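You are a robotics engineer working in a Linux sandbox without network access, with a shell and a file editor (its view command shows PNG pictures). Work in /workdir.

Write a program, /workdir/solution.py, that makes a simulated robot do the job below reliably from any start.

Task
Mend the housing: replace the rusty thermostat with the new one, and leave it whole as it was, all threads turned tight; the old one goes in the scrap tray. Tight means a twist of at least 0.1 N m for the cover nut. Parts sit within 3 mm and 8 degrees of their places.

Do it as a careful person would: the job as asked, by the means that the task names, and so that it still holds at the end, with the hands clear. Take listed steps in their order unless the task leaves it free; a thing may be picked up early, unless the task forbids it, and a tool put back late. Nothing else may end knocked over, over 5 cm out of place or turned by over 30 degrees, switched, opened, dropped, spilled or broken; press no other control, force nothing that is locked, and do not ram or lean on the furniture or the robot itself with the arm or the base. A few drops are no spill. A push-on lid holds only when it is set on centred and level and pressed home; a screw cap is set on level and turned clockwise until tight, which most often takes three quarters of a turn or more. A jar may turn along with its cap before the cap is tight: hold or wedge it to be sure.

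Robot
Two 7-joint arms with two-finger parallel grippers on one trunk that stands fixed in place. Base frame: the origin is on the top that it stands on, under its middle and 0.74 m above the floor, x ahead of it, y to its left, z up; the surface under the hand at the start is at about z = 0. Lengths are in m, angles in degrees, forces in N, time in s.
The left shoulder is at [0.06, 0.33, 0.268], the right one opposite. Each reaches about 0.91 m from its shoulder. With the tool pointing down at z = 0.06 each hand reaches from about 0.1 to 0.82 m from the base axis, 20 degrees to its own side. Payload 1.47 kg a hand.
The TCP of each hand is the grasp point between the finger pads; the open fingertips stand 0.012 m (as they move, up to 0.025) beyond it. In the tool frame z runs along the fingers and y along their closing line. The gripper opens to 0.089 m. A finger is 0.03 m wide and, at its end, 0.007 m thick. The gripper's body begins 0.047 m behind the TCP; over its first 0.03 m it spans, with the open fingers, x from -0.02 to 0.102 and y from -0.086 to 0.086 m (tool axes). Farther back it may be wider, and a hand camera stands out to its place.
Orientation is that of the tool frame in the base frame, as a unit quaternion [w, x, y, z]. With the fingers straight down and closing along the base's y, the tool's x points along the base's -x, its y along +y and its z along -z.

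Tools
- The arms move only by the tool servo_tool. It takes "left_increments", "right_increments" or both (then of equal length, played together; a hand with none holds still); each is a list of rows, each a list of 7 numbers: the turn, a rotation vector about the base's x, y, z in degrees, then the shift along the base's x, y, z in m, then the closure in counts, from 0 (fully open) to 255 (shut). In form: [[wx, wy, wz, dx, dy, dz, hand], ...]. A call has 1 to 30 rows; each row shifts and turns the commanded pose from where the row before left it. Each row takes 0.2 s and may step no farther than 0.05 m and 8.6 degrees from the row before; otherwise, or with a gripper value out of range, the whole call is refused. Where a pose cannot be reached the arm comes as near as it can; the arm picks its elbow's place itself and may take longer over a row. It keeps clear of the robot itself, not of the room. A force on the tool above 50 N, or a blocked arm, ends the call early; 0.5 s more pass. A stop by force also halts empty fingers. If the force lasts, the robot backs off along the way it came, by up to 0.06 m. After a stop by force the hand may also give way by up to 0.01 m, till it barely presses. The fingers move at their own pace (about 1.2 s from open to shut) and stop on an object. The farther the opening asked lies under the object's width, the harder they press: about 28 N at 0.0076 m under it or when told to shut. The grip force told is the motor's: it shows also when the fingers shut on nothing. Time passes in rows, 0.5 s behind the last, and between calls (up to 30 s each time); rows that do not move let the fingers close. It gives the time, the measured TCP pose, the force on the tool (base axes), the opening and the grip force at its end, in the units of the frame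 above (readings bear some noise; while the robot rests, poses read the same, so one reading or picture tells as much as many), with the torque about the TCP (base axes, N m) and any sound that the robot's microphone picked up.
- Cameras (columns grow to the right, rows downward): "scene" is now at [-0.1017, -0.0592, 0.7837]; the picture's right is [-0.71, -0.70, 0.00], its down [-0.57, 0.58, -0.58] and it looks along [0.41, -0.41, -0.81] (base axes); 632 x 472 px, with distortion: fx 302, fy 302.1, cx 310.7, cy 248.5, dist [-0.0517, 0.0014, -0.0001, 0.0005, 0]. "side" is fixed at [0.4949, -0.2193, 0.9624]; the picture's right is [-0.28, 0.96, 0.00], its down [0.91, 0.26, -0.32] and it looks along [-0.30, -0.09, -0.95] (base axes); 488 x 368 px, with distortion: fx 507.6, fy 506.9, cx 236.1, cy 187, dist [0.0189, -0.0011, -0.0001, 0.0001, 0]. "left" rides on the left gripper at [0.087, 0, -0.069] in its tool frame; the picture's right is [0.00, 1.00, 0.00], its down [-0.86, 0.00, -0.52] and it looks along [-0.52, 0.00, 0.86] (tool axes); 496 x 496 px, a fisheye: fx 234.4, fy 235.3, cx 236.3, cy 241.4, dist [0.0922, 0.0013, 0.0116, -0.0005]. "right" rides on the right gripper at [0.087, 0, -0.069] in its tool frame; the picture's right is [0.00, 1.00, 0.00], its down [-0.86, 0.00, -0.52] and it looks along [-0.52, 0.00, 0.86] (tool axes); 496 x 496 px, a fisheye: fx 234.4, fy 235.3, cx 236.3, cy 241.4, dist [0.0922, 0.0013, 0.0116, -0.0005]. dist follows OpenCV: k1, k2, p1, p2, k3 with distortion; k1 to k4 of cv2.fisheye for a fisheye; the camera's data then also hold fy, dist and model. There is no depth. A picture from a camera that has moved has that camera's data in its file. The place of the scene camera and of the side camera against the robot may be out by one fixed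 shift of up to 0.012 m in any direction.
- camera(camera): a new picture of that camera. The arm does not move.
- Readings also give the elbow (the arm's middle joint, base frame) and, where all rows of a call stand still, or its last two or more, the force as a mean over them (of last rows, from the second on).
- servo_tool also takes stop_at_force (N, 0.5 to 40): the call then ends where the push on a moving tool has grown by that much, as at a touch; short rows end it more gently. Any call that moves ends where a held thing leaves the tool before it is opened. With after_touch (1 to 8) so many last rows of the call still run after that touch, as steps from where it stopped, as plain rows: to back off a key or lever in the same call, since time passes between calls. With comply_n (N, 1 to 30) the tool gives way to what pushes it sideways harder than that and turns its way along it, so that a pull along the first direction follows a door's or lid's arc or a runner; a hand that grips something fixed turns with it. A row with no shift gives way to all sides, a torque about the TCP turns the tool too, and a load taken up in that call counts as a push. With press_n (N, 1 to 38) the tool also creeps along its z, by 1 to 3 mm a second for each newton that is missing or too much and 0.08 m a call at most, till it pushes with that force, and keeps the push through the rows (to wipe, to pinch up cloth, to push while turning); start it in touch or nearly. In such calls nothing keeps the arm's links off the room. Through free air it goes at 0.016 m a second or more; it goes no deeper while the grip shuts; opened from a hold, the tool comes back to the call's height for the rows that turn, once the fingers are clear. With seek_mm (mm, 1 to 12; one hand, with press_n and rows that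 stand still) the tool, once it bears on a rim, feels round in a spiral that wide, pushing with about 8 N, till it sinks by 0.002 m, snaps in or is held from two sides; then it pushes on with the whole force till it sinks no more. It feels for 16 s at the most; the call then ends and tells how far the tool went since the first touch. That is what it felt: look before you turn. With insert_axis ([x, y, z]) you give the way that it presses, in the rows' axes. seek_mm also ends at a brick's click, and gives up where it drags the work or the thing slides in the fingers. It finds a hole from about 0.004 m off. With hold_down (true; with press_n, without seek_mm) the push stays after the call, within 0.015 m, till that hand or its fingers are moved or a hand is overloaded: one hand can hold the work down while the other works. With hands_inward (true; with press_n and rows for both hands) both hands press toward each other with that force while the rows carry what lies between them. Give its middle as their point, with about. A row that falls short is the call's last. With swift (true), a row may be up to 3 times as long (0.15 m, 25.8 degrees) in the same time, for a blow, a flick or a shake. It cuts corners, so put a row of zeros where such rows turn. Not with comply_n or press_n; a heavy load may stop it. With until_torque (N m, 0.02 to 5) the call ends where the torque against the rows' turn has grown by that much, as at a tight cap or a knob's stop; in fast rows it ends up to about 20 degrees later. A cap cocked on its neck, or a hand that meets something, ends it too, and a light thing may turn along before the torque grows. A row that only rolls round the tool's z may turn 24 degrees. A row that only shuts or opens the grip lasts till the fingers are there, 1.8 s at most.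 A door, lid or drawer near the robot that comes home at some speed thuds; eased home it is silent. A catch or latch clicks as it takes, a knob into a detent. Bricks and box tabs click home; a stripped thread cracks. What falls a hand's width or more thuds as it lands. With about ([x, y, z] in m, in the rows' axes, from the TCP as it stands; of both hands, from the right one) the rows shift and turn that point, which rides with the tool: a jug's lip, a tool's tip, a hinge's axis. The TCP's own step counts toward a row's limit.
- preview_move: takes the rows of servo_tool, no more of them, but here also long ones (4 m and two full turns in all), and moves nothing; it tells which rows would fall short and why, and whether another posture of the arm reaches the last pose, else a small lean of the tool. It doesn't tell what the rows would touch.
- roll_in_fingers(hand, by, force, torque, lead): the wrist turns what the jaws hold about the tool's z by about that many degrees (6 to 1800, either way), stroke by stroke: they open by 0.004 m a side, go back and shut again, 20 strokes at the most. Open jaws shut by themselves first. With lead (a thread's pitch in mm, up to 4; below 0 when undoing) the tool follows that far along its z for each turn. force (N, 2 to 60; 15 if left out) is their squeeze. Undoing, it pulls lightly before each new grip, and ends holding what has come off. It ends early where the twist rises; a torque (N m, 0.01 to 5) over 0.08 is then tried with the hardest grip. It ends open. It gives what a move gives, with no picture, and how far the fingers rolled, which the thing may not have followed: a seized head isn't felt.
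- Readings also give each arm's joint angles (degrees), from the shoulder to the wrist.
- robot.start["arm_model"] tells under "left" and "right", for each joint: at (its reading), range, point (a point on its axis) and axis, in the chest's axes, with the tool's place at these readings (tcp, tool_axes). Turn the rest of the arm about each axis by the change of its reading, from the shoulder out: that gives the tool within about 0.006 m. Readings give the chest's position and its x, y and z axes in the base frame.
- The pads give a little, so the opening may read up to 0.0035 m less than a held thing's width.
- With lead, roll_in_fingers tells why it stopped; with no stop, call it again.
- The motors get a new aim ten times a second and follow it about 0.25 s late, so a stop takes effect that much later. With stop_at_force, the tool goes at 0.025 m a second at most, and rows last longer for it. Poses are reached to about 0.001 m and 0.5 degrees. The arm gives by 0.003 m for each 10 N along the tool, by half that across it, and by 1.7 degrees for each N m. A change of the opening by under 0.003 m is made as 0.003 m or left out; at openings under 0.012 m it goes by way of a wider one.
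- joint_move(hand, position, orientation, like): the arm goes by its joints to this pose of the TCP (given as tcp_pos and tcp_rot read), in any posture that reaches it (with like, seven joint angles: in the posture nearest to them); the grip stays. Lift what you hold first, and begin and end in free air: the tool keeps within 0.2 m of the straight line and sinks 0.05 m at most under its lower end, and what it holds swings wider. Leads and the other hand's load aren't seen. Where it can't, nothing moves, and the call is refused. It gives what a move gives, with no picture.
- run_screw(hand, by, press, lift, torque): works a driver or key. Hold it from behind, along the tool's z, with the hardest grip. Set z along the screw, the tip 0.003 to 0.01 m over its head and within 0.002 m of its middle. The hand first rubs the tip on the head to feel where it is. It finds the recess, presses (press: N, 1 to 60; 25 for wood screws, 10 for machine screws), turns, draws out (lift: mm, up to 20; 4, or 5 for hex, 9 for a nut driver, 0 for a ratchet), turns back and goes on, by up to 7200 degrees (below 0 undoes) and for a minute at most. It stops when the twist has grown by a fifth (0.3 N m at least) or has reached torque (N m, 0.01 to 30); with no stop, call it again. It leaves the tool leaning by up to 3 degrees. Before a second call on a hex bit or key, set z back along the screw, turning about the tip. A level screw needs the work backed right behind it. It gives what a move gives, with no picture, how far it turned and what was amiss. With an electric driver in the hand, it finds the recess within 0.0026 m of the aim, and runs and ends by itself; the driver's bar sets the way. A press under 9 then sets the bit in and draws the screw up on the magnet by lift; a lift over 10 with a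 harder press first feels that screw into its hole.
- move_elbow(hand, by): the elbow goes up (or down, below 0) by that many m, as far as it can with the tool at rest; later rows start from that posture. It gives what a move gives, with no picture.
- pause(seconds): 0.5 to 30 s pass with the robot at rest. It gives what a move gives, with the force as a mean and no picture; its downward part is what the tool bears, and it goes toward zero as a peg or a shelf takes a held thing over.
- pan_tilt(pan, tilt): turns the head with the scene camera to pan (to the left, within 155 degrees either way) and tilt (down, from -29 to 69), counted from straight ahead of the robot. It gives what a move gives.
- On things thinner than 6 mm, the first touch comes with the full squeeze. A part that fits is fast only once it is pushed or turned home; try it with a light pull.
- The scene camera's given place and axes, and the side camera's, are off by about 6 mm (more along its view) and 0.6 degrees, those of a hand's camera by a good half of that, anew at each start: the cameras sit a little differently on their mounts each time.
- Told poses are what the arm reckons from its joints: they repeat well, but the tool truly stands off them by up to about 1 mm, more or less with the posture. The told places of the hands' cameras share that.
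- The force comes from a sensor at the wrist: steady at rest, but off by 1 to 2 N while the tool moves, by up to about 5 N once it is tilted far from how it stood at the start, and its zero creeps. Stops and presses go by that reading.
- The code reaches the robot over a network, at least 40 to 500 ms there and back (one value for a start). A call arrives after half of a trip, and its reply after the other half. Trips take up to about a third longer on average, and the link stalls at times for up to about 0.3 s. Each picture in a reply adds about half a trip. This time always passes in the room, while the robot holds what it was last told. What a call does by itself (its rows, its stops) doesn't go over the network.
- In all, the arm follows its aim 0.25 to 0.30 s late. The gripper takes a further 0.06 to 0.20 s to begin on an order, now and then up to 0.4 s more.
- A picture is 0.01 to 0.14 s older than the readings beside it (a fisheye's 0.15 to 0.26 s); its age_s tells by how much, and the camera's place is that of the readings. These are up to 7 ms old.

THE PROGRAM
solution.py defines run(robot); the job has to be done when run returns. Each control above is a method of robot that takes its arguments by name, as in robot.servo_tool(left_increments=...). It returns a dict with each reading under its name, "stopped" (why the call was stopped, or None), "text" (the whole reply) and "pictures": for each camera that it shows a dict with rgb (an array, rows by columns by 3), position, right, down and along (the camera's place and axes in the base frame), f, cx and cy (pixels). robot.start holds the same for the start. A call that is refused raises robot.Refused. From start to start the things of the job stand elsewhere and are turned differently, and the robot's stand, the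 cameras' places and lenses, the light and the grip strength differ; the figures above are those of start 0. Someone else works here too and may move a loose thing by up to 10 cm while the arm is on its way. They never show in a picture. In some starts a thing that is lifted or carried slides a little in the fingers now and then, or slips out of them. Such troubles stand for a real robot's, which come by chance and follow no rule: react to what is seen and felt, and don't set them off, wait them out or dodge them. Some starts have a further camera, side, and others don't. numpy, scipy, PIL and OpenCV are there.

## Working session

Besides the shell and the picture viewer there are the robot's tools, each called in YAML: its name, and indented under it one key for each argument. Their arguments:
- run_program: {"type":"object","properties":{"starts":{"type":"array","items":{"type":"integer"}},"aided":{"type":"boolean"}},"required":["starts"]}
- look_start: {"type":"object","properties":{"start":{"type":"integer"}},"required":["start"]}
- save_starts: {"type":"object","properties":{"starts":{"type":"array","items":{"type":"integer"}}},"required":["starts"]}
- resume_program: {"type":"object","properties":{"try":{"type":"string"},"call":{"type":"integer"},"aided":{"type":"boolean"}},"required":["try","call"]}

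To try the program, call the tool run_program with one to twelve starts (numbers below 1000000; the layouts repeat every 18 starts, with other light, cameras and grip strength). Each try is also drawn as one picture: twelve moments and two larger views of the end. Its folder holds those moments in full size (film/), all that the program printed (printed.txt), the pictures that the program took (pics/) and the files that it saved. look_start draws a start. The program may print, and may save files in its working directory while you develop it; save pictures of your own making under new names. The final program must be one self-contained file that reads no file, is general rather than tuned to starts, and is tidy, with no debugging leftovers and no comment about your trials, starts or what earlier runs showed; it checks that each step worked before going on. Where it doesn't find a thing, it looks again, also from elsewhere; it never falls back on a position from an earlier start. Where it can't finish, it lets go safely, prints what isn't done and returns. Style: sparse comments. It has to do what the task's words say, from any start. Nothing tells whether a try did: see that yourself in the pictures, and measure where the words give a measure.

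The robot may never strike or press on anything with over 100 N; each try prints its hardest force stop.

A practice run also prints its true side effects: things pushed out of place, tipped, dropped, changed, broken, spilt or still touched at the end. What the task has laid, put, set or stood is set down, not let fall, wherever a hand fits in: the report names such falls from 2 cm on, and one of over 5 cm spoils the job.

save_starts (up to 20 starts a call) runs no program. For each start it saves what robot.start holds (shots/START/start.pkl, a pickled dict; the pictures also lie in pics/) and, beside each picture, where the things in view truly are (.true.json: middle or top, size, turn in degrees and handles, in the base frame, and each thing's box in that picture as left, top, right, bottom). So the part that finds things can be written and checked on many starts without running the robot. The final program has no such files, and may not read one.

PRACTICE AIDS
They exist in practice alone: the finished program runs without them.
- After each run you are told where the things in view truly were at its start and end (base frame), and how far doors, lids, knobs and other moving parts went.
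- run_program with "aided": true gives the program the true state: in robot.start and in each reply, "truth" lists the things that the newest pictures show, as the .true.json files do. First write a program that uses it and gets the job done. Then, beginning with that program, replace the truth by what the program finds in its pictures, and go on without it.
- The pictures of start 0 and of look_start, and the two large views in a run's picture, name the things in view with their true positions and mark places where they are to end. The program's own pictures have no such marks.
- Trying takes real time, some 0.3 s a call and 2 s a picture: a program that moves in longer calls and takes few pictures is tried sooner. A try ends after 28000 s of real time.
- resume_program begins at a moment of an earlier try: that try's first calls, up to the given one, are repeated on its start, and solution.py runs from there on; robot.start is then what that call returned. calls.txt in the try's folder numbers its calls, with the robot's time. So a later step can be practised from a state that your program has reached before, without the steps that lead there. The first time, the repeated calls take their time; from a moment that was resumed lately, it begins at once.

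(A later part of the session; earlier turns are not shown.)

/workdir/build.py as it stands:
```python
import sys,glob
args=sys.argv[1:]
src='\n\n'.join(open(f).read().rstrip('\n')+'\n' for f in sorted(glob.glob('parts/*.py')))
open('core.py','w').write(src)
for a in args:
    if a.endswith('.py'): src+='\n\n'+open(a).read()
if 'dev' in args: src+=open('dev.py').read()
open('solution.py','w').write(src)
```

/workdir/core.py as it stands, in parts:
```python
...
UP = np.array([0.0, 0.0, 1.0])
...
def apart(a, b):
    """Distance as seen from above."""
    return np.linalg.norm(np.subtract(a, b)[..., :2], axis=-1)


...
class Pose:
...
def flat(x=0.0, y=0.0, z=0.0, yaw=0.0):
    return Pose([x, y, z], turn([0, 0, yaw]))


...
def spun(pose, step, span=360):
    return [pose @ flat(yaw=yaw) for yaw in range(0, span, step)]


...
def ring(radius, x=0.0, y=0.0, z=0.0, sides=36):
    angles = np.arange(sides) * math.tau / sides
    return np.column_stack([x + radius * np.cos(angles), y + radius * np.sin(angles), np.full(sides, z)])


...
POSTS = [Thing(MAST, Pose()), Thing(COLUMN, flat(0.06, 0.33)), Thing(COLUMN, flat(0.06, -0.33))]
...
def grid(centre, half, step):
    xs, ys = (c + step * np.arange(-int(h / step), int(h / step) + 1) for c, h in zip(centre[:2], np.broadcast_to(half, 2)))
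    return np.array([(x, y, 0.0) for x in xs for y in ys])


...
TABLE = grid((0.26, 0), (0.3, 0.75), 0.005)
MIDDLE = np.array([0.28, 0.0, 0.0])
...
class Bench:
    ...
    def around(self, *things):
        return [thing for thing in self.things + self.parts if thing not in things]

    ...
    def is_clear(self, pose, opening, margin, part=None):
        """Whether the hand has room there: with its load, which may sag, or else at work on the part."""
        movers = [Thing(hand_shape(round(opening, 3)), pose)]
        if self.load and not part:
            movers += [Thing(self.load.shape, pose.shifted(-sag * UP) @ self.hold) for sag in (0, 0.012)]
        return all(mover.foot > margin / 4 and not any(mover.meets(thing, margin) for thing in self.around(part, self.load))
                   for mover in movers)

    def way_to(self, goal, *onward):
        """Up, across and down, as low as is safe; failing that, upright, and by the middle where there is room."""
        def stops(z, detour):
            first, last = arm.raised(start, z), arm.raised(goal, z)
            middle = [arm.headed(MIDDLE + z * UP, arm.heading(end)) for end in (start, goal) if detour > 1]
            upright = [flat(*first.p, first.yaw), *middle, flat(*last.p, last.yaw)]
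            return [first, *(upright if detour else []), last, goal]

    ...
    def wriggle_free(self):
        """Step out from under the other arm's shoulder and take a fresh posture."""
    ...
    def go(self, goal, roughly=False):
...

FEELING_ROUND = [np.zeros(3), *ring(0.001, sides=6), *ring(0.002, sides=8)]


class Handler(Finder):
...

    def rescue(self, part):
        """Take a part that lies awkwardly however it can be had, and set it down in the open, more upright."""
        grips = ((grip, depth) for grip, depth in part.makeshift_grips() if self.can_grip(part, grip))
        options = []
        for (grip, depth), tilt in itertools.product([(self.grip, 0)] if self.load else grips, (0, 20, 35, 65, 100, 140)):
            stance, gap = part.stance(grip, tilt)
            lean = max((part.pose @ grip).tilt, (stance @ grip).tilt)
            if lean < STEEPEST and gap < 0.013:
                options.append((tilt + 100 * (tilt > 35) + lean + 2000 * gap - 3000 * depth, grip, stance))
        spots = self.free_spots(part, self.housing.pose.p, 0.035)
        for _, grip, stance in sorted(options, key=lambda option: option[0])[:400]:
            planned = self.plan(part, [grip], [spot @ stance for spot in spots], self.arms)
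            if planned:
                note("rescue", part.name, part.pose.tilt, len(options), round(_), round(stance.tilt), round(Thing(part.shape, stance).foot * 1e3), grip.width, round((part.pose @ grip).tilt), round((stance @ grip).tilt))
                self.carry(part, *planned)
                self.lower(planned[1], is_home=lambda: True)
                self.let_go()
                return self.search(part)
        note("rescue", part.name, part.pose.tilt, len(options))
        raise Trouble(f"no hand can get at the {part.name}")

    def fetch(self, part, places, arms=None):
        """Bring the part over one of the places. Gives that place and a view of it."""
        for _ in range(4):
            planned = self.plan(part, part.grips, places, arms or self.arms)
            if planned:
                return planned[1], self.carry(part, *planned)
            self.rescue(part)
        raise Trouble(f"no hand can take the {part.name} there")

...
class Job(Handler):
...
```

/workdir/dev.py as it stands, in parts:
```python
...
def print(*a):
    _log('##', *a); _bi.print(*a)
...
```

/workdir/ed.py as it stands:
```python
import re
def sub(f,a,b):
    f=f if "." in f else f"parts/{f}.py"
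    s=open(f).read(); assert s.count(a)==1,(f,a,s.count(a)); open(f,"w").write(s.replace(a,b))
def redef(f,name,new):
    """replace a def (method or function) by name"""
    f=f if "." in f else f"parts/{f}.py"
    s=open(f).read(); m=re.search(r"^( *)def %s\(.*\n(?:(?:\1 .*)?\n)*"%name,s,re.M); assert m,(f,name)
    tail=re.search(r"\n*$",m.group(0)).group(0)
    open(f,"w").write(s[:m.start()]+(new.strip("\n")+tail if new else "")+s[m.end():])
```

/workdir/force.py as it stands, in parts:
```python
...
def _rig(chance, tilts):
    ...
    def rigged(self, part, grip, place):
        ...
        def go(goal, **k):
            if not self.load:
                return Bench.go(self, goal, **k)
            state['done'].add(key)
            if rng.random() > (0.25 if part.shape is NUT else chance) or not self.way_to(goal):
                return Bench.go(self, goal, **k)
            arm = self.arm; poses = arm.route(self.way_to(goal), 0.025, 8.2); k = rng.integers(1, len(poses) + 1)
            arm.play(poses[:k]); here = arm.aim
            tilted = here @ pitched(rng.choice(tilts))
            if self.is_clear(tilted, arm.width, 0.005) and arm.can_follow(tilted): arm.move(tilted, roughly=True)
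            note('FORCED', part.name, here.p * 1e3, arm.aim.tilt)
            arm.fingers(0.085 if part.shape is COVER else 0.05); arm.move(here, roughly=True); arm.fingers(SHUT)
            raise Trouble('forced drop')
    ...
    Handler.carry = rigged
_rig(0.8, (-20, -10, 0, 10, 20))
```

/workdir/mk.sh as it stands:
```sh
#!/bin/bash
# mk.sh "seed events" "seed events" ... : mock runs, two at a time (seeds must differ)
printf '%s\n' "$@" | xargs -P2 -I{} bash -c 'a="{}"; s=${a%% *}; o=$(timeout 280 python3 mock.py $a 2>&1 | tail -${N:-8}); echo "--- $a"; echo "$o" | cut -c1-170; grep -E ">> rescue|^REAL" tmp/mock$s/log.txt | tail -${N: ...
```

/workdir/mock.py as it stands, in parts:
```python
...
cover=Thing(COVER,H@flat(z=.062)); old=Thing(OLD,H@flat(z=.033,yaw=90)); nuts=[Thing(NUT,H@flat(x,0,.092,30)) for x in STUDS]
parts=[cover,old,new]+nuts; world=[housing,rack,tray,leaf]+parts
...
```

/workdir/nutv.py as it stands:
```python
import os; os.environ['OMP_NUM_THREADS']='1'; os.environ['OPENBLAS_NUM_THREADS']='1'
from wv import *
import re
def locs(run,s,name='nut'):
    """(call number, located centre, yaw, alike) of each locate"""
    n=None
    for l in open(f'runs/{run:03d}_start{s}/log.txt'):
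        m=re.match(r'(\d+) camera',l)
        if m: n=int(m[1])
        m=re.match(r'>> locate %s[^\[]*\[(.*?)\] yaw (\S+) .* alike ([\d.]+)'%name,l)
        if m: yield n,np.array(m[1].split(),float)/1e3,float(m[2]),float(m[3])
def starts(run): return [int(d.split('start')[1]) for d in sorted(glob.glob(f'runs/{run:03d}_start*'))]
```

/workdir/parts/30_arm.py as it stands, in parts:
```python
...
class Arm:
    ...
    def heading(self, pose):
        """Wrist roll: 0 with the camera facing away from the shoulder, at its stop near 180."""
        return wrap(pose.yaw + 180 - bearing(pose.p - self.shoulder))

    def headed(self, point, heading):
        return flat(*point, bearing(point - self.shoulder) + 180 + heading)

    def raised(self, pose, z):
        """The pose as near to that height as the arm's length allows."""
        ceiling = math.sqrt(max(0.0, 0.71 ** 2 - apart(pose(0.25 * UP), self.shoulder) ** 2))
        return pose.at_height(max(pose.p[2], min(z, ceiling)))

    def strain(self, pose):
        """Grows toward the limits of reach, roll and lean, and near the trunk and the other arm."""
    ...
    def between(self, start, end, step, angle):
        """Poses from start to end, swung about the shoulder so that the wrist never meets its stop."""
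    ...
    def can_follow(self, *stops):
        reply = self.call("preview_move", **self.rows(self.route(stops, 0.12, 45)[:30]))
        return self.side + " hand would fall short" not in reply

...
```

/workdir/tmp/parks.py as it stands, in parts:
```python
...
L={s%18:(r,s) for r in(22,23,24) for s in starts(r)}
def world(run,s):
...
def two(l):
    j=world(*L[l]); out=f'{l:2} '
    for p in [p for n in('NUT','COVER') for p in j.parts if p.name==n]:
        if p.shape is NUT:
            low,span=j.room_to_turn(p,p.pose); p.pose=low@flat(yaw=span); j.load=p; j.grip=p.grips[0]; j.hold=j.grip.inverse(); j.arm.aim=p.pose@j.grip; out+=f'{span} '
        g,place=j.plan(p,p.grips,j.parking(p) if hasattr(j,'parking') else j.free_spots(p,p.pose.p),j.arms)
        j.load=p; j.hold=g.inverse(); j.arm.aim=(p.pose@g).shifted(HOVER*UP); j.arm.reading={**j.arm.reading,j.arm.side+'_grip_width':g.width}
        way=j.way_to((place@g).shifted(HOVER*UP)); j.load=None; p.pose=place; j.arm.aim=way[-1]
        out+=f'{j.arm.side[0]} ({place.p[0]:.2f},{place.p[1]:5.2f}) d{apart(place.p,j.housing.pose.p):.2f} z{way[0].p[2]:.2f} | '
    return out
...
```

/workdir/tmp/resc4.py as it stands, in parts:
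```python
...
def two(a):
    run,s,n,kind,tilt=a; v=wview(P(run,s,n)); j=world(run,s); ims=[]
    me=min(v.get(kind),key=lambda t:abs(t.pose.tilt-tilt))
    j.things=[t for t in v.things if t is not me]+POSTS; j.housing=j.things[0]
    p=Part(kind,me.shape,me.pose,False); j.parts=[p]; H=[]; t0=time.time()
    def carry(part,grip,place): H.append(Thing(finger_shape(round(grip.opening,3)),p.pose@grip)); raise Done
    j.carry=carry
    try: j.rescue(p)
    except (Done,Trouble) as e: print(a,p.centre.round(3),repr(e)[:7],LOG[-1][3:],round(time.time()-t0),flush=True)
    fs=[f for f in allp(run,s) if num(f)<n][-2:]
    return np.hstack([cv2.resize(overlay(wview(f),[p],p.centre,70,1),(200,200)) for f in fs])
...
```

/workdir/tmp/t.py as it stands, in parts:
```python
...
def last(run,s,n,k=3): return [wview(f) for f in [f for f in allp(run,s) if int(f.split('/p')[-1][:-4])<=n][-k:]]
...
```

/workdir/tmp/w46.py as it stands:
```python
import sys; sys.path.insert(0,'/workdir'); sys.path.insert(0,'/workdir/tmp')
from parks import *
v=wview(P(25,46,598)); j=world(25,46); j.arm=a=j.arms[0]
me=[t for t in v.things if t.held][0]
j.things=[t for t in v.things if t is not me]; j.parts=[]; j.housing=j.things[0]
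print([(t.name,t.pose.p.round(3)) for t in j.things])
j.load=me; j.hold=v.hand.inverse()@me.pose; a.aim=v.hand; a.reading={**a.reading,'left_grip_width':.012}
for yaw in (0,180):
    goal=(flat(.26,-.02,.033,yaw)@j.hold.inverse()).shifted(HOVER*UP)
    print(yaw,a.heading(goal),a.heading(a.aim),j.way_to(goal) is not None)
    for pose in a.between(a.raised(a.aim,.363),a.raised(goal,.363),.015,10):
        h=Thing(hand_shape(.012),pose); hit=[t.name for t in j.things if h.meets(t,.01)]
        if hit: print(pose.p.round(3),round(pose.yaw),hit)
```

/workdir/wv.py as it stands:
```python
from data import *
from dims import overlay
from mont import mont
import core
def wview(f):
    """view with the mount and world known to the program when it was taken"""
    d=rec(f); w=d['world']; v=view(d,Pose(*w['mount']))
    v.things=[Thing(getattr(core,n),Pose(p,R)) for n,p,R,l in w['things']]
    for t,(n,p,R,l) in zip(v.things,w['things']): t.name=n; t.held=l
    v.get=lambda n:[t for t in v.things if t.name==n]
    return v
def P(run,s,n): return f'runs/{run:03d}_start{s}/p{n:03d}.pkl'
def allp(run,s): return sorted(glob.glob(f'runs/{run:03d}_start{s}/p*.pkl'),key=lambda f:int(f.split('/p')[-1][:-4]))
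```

```bash
cd /workdir && cat >> tmp/w46.py <<'EOF'
    f,l=a.raised(a.aim,.363),a.raised(goal,.363)
    for leg in itertools.pairwise([f,flat(*f.p,f.yaw),flat(*l.p,l.yaw),l]):
      for pose in a.between(*leg,.015,10):
        if not j.is_clear(pose,.012,.01): print('X',pose.p.round(3),round(pose.yaw),round(pose.tilt))
    print(a.can_follow(f,l))
EOF
python3 tmp/w46.py | grep -v MAST; grep -n "import" drops.py data.py nutv.py | head
```

```text
0 -118.4771368798148 -76.64700128375989 False
X [0.121 0.058 0.363] 3 0
X [0.13  0.049 0.363] 3 0
True
180 59.01863650224925 -76.64700128375989 False
X [0.074 0.12  0.363] 54 0
X [0.08  0.11  0.363] 60 0
X [0.087 0.1   0.363] 67 0
True
drops.py:1:import os; os.environ['OMP_NUM_THREADS']='1'; os.environ['OPENBLAS_NUM_THREADS']='1'
drops.py:2:from wv import *
drops.py:3:import time,sys,types
data.py:1:import pickle,glob,cv2,numpy as np
data.py:2:from core import *
nutv.py:1:import os; os.environ['OMP_NUM_THREADS']='1'; os.environ['OPENBLAS_NUM_THREADS']='1'
nutv.py:2:from wv import *
nutv.py:3:import re
```

```bash
cd /workdir && python3 - <<'EOF'
from ed import *
sub('50_bench','''            middle = [arm.headed(MIDDLE + z * UP, arm.heading(end)) for end in (start, goal) if detour > 1]
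            upright = [flat(*first.p, first.yaw), *middle, flat(*last.p, last.yaw)]
''','''            middle = [arm.headed(MIDDLE + [0, end.p[1] / 2, z], arm.heading(end)) for end in (start, goal)]
            upright = [flat(*first.p, first.yaw), *(middle if detour > 1 else []), flat(*last.p, last.yaw)]
''')
EOF
python3 build.py dev; python3 tmp/w46.py | grep -v "MAST\|^X"; N=3 ./mk.sh "14 drop1:1 drop7:2" "15 drop3:1 move2" "21 drop2:2 move0" "22 drop5:1 move3"
```

```text
0 -118.4771368798148 -76.64700128375989 True
True
180 59.01863650224925 -76.64700128375989 True
True
--- 15 drop3:1 move2
Trying to seat the new thermostat: the fingers met something at the new thermostat
The thermostat is replaced and the housing is closed tight.
MOCK 15 ['drop3:1', 'move2'] OK t 911
>> rescue cover 107.052 221 54 20 0 0.032 32 55
REAL 113 CPU 113 MB 489
--- 14 drop1:1 drop7:2

>> rescue nut 179.495 780 246 140 1 0.017 25 15
>> rescue nut 179.499 759 246 140 1 0.017 25 15
>> rescue nut 179.308 774 246 140 1 0.017 26 15
--- 22 drop5:1 move3
Trying to put a nut back on and turn it tight: the fingers did not get hold of the nut
The thermostat is replaced and the housing is closed tight.
MOCK 22 ['drop5:1', 'move3'] OK t 958
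>> rescue new thermostat 65.703 931 2 0 0 0.053 31 35
REAL 94 CPU 81 MB 490
--- 21 drop2:2 move0

>> rescue nut 179.406 553 246 140 1 0.017 25 15
>> rescue nut 179.259 533 246 140 1 0.017 26 15
>> rescue nut 179.269 533 246 140 1 0.017 26 15
```

```bash
cd /workdir && python3 - <<'EOF'
from ed import *
sub('60_handler','''        for (grip, depth), tilt in itertools.product([(self.grip, 0)] if self.load else grips, (0, 20, 35, 65, 100, 140)):''','''        for (grip, depth), tilt in itertools.product([(self.grip, 0)] if self.load else grips, TILT_COSTS):''')
sub('60_handler','tilt + 100 * (tilt > 35) + lean','TILT_COSTS[tilt] + lean')
sub('60_handler','''*ring(0.002, sides=8)]
''','''*ring(0.002, sides=8)]
TILT_COSTS = {0: 0, 20: 20, 35: 35, 65: 165, 100: 200, 140: 300}  # parts right themselves from 35 degrees
''')
EOF
python3 build.py dev; N=4 ./mk.sh "14 drop7:2" "21 drop2:2"; grep -h -A40 "FORCED nut" runs/02[45]*/log.txt | grep "T nut" | awk '$5+0<0.02{print $NF}' | sort -n | uniq -c | tr '\n' ';'
```

```text
--- 14 drop7:2
Trying to put a nut back on and turn it tight: the held thing left the tool
MOCK: let fall cover nut 0.009545520208326025
The thermostat is replaced and the housing is closed tight.
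MOCK 14 ['drop7:2'] OK t 1040
>> rescue nut 179.4 617 247 100 12 0.017 46 35
>> rescue nut 93.842 309 74 35 0 0.014 1 60
REAL 73 CPU 64 MB 332
--- 21 drop2:2

>> rescue nut 94.998 195 174 65 0 0.014 0 30
>> rescue nut 94.775 195 174 65 0 0.014 0 30
>> rescue nut 95.277 195 181 65 3 0.017 0 30
>> rescue nut 94.972 201 174 65 0 0.014 0 30
      5 0;      3 93;      1 95;      2 96;      2 97;      3 99;      1 101;
```

```bash
cd /workdir && grep -E ">> (rescue|TROUBLE|found)|T nut" tmp/mock21/log.txt | awk '/T nut/{l=$0;next}{print l; print}' | cut -c1-250 | tail -22; grep -c preview tmp/mock21/log.txt; grep preview tmp/mock21/log.txt | awk '{print $3,$4}' | sort | uniq -c
```

```text
      T nut (0.1101, 0.0301, 0.0079) -60 95
>> rescue nut 94.869 195 174 65 0 0.014 0 30
      T nut (0.11, 0.03, 0.0079) -60 95
>> rescue nut 95.068 194 174 65 0 0.014 0 30
      T nut (0.11, 0.03, 0.0079) -60 95
>> TROUBLE the hand has no room at the nut
      T nut (0.11, 0.03, 0.0079) -60 95
>> rescue nut 95.085 193 186 100 1 0.017 0 5
      T nut (0.11, 0.06, 0.0079) -60 95
>> rescue nut 94.497 226 174 65 0 0.014 1 30
      T nut (0.11, 0.0301, 0.0079) -59 95
>> rescue nut 94.59 200 174 65 0 0.014 0 30
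      T nut (0.11, 0.0301, 0.0079) -59 95
>> rescue nut 94.998 195 174 65 0 0.014 0 30
      T nut (0.11, 0.03, 0.0079) -59 95
>> TROUBLE no hand can take the nut there
      T nut (0.11, 0.03, 0.0079) -59 95
>> rescue nut 94.775 195 174 65 0 0.014 0 30
      T nut (0.11, 0.03, 0.0079) -59 95
>> rescue nut 95.277 195 181 65 3 0.017 0 30
      T nut (0.11, 0.0301, 0.0079) -58 95
>> rescue nut 94.972 201 174 65 0 0.014 0 30
391
     79 left ok
      5 left trunk
    297 right ok
      4 right other
      6 right trunk
```

```bash
cd /workdir && python3 - <<'EOF'
from ed import *
redef('55_finder','free_spots','''
    def free_spots(self, part, near, room=0.04):
        """Places on the bare table with that much room round them, nearest first."""
        taken = np.vstack([TABLE[~self.bare]] + [thing.pose(thing.shape.points) for thing in self.around(part)])
        spots = grid((0.26, 0), (0.24, 0.66), 0.03)
        roomy = KDTree(taken[:, :2]).query(spots[:, :2])[0] > max(room, part.shape.radius + 0.015)
        nearest = sorted(spots[roomy], key=lambda spot: apart(spot, near))[:30]
        return [pose for spot in nearest for pose in spun(Pose(spot), 30)]
''')
sub('60_handler','self.housing.pose.p, 0.035)','self.housing.pose.p, 0.1)')
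EOF
python3 build.py dev; cat > tmp/sp.py <<'EOF'
import sys; sys.path.insert(0,'/workdir'); sys.path.insert(0,'/workdir/tmp')
from parks import *
for l in sorted(L):
    j=world(*L[l]); j.cover.pose=flat(.38,j.housing.pose.p[1]-.24); S=j.free_spots(j.parts[1],j.housing.pose.p,.1)[::12]
    print(l,len(S),' '.join('(%.2f,%.2f)'%tuple(s.p[:2]) for s in S[::6]))
EOF
python3 tmp/sp.py;  N=4 ./mk.sh "14 drop4:2" "21 drop2:2"
```

```text
0 1 (0.08,-0.15)
1 30 (0.26,0.30) (0.29,-0.42) (0.50,-0.36) (0.23,-0.45) (0.50,-0.39)
2 30 (0.44,0.21) (0.32,0.30) (0.41,0.30) (0.29,-0.39) (0.23,-0.42)
3 30 (0.08,0.15) (0.35,-0.42) (0.26,-0.45) (0.17,-0.45) (0.41,-0.45)
4 30 (0.23,-0.33) (0.26,-0.36) (0.26,-0.42) (0.44,-0.39) (0.23,-0.45)
5 30 (0.50,0.18) (0.47,0.30) (0.50,0.33) (0.17,-0.45) (0.23,-0.48)
6 30 (0.23,-0.33) (0.26,-0.36) (0.29,-0.39) (0.29,-0.42) (0.50,-0.36)
7 30 (0.23,-0.33) (0.23,-0.36) (0.29,-0.42) (0.50,-0.36) (0.23,-0.45)
8 30 (0.44,0.21) (0.32,0.30) (0.44,0.27) (0.44,0.30) (0.47,0.30)
9 30 (0.23,-0.36) (0.29,-0.42) (0.32,-0.45) (0.44,-0.45) (0.41,-0.51)
10 30 (0.23,-0.33) (0.38,0.30) (0.29,-0.39) (0.26,-0.42) (0.44,-0.39)
11 30 (0.26,0.30) (0.29,-0.39) (0.32,-0.42) (0.50,0.33) (0.32,-0.45)
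12 30 (0.44,0.24) (0.35,0.30) (0.44,0.30) (0.23,-0.42) (0.50,0.33)
13 25 (0.08,-0.15) (0.47,0.15) (0.47,0.21) (0.50,-0.48) (0.50,-0.57)
14 30 (0.38,0.09) (0.14,0.15) (0.41,0.12) (0.50,0.12) (0.50,0.18)
15 30 (0.20,0.24) (0.20,-0.42) (0.20,-0.45) (0.32,-0.45) (0.47,-0.42)
16 30 (0.23,-0.33) (0.26,-0.36) (0.26,-0.42) (0.44,-0.39) (0.26,-0.45)
17 30 (0.44,0.21) (0.29,0.30) (0.26,-0.36) (0.47,0.27) (0.50,0.27)
--- 21 drop2:2
MOCK: let fall cover nut 0.009647574820645205
Trying to put a nut back on and turn it tight: no hand can take the nut there
The thermostat is replaced and the housing is closed tight.
MOCK 21 ['drop2:2'] OK t 1060
>> rescue nut 93.211 370 74 35 0 0.014 2 60
>> rescue nut 0.723 2464 -16 0 0 0.014 5 5
>> rescue nut 0.382 2510 -16 0 0 0.014 5 5
REAL 90 CPU 84 MB 335
--- 14 drop4:2
Trying to put the rusty thermostat in the scrap tray: the held thing left the tool
The thermostat is replaced and the housing is closed tight.
MOCK 14 ['drop4:2'] OK t 1077
>> rescue rusty thermostat 123.948 62 203 65 0 0.031 36 50
>> rescue rusty thermostat 66.006 1243 14 20 0 0.053 27 25
REAL 104 CPU 100 MB 499
```

```bash
cd /workdir && python3 - <<'EOF'
from ed import *
sub('60_handler','''        spots = self.free_spots(part, self.housing.pose.p, 0.1)
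''','''        spots = [spot for spot in self.free_spots(part, self.housing.pose.p, max(0.08, part.shape.radius + 0.035))
                 if any(arm.strain(arm.headed(spot.p + 0.1 * UP, 0)) < 9 for arm in arms)]
''')
sub('60_handler','def rescue(self, part):','def rescue(self, part, arms):')
sub('60_handler','and set it down in the open, more upright."""','and set it down more upright for the arms."""')
sub('60_handler','self.rescue(part)','self.rescue(part, arms or self.arms)')
sub('tmp/resc4.py','j.rescue(p)','j.rescue(p,j.arms)')
sub('tmp/sp.py',",.1)[::12]",",.08)[::12]")
sub('tmp/sp.py',"print(l,len(S),","print(l,len(S),[sum(a.strain(a.headed(s.p+.1*UP,0))<9 for s in S) for a in j.arms],len(j.free_spots(j.cover,j.housing.pose.p,.103))//12,")
EOF
python3 build.py dev; python3 tmp/sp.py | sed 's/np.int64//g';  N=4 ./mk.sh "0 drop3:1" "21 drop2:2"
```

```text
0 24 [(15), (16)] 1 (0.11,-0.18) (0.05,-0.15) (0.14,0.00) (0.50,0.12)
1 30 [(8), (13)] 30 (0.11,0.12) (0.08,0.18) (0.26,0.30) (0.35,0.33) (0.35,-0.39)
2 30 [(21), (14)] 30 (0.11,0.12) (0.26,0.27) (0.41,0.24) (0.23,0.30) (0.50,0.21)
3 30 [(14), (11)] 30 (0.11,0.09) (0.11,0.18) (0.20,0.27) (0.20,0.30) (0.20,-0.39)
4 30 [(12), (13)] 30 (0.23,-0.21) (0.20,-0.27) (0.20,0.27) (0.23,0.30) (0.23,-0.36)
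5 30 [(15), (10)] 30 (0.11,-0.12) (0.11,0.18) (0.50,0.18) (0.50,0.24) (0.47,0.30)
6 30 [(13), (12)] 30 (0.23,-0.24) (0.20,-0.30) (0.26,-0.33) (0.23,0.30) (0.44,0.27)
7 30 [(10), (12)] 30 (0.11,0.12) (0.20,-0.30) (0.35,0.27) (0.23,0.30) (0.23,-0.36)
8 30 [(21), (17)] 30 (0.44,0.18) (0.32,0.27) (0.23,-0.33) (0.23,0.30) (0.47,0.24)
9 30 [(3), (10)] 30 (0.20,-0.27) (0.20,0.21) (0.23,-0.36) (0.23,-0.39) (0.17,-0.42)
10 30 [(15), (14)] 30 (0.23,-0.30) (0.35,0.27) (0.23,0.30) (0.44,0.27) (0.47,0.27)
11 30 [(11), (16)] 30 (0.11,0.15) (0.23,0.27) (0.23,0.30) (0.32,-0.36) (0.35,-0.39)
12 30 [(20), (14)] 30 (0.11,-0.12) (0.23,0.27) (0.35,0.27) (0.29,0.30) (0.44,0.27)
13 30 [(19), (17)] 23 (0.11,-0.12) (0.05,-0.15) (0.11,0.15) (0.26,0.21) (0.11,0.18)
14 30 [(28), (26)] 30 (0.20,0.12) (0.29,0.12) (0.17,0.15) (0.38,0.12) (0.11,0.18)
15 30 [(16), (20)] 30 (0.20,0.21) (0.29,0.21) (0.26,0.24) (0.20,0.27) (0.17,-0.42)
16 30 [(11), (14)] 30 (0.11,0.18) (0.23,0.27) (0.26,0.30) (0.38,0.30) (0.26,-0.39)
17 30 [(18), (15)] 30 (0.11,0.12) (0.44,0.18) (0.44,0.21) (0.23,-0.33) (0.26,0.30)
--- 21 drop2:2
Trying to take a nut off: the held thing left the tool
MOCK: let fall cover nut 0.009621954805536495
The thermostat is replaced and the housing is closed tight.
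MOCK 21 ['drop2:2'] OK t 885
>> rescue nut 179.903 264 248 100 12 0.017 45 35
>> rescue nut 94.152 310 84 35 5 0.014 1 60
REAL 59 CPU 56 MB 473
--- 0 drop3:1
Trying to take the cover off: the held thing left the tool
The thermostat is replaced and the housing is closed tight.
MOCK 0 ['drop3:1'] OK t 820
>> rescue cover 106.99 567 42 20 0 0.032 32 55
REAL 96 CPU 91 MB 329
```

```bash
cd /workdir && python3 - <<'EOF'
from ed import *
sub('60_handler','max(0.08, part.shape.radius + 0.035))','0.08)')
EOF
cp -r parts tmp/parts_025b
grep -E "^(39[4-9]|40[0-1]) " runs/024_start125/log.txt | cut -c1-260; sed -n 396,400p runs/024_start125/calls.txt | cut -c1-100; grep -E "^(73[5-9]|740) " runs/024_start131/log.txt | cut -c1-260
cat > tmp/wr.py <<'EOF'
def run(robot):
    j = Job(robot); j.arm = j.arms[0]; j.arm.opening = j.arm.width; j.things = list(POSTS)
    print('before', j.arm.aim.p, j.way_to(j.arm.rest) is not None)
    j.wriggle_free()
    print('after', j.arm.aim.p, j.way_to(j.arm.rest) is not None)
    j.go(j.arm.rest, roughly=True); print('end', j.arm.pose.p)
EOF
python3 build.py tmp/wr.py dev
```

```text
394 camera left
395 preview left every row is in reach
396 servo l n9 g0  t 732.6 [0.1484, -0.1714, 0.1348] yaw -49.9 tilt 0.2 F [-0.1, -0.4, 0.2] Tz 0.0 w 0.0888 0.0 j [37, 19, 46, 116, -18, 52, -137] 
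397 pause l  {'seconds': 0.5} t 733.9 [0.1484, -0.1714, 0.1348] yaw -49.8 tilt 0.2 F [0.0, -0.4, 0.2] Tz 0.0 w 0.0888 0.1 j [37, 19, 46, 116, -18, 52, -137] 
398 camera left
399 preview left left hand would fall short: row 1, 2, 3, 4, 5 (row 1: the arm would meet the other arm; short by 0.061 m and 0.0 degrees; another posture of the arm reaches the last pose
400 preview left left hand would fall short: row 1, 2, 3, 4, 5 (row 1: the arm would meet the other arm; short by 0.061 m and 0.0 degrees; another posture of the arm reaches the last pose
401 move_ l  {'by': 0.2} t 749.0 [0.1485, -0.1714, 0.1347] yaw -49.8 tilt 0.2 F [0.0, -0.5, 0.2] Tz 0.0 w 0.0888 0.0 j [47, 16, 35, 116, -12, 51, -141] left hand out of reach, approached as far as the arm can: row 1
396 732.6 s servo_tool
397 733.9 s pause
398 734.2 s camera
399 747.3 s preview_move
400 747.7 s preview_move
735 camera left
736 pause l  {'seconds': 0.5} t 1225.6 [0.321, -0.136, 0.0549] yaw -134.8 tilt 54.4 F [0.5, -0.9, 0.3] Tz 0.12 w 0.0408 0.0 j [49, 60, 46, 80, -72, 108, 153] 
737 servo l n10 g137 {'stop_at_force': 10} t 1227.1 [0.3129, -0.1435, 0.0619] yaw -134.8 tilt 54.4 F [0.4, -0.8, 0.3] Tz 0.1 w 0.0411 0.1 j [51, 60, 46, 78, -71, 109, 152] left hand out of reach, approached as far as the arm can: row 4 (row 4: the arm would me
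738 servo l n1 g0  t 1228.8 [0.3129, -0.1434, 0.0618] yaw -134.8 tilt 54.4 F [0.4, -0.8, 0.3] Tz 0.1 w 0.0884 0.1 j [51, 60, 46, 78, -71, 109, 152] 
739 preview left left hand would fall short: row 1 (row 1: the arm would meet the other arm; short by 0.115 m and 0.0 degrees; another posture of the arm reaches the last pose)
740 preview left left hand would fall short: row 1, 2 (row 1: the arm would meet the other arm; short by 0.094 m and 0.0 degrees; another posture of the arm reaches the last pose)
```

resume_program:
  try: "024_start125"
  call: 398

```text
start 125: the program ran to its end; ended at 752 s after 9 calls; force stops 0; side effects: none; picture: runs/026_start125/film.png
truly, at the start (base frame, m): new thermostat middle [0.346, 0.059, 0.024], turned -95.0 degrees; outlet cover middle [0.26, -0.02, 0.093], turned -90.0 degrees; cover nut middle [0.26, 0.028, 0.099], turned -90.0 degrees; cover nut middle [0.26, -0.068, 0.099], turned -90.0 degrees; rusty thermostat middle [0.26, -0.02, 0.057], turned -90.0 degrees; stat scrap top [0.149, -0.172, 0.004], turned -60.0 degrees; thermostat housing leaflet middle [0.529, -0.111, 0.133], turned -82.0 degrees; scrap tray middle [0.149, -0.172, 0.018], turned -60.0 degrees
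truly, at the end (base frame, m): new thermostat middle [0.346, 0.059, 0.024], turned -95.0 degrees; outlet cover middle [0.379, -0.104, 0.025], turned -69.0 degrees; cover nut middle [0.381, -0.06, 0.007], turned -30.0 degrees; cover nut middle [0.351, -0.151, 0.007], turned 0.0 degrees; rusty thermostat middle [0.148, -0.172, 0.028], turned -30.0 degrees; stat scrap top [0.149, -0.172, 0.004], turned -60.0 degrees; blue banded camshaft middle [0.319, 0.52, 0.033], turned -90.0 degrees; red banded camshaft middle [0.383, 0.52, 0.033], turned -90.0 degrees; bearing bridge middle [0.257, 0.563, 0.009], turned 0.0 degrees; bearing bridge middle [0.207, 0.563, 0.009], turned 0.0 degrees
before [ 0.15 -0.17  0.13] False
after [ 0.19 -0.1   0.18] True
end [0.3  0.58 0.38]
```

```bash
cd /workdir && sed -i 's/(0.25 if part.shape is NUT/(0.35 if part.shape is NUT/; s/_rig(0.8,/_rig(0.6,/' force.py && python3 build.py force.py dev
```

```text
(no output)
```

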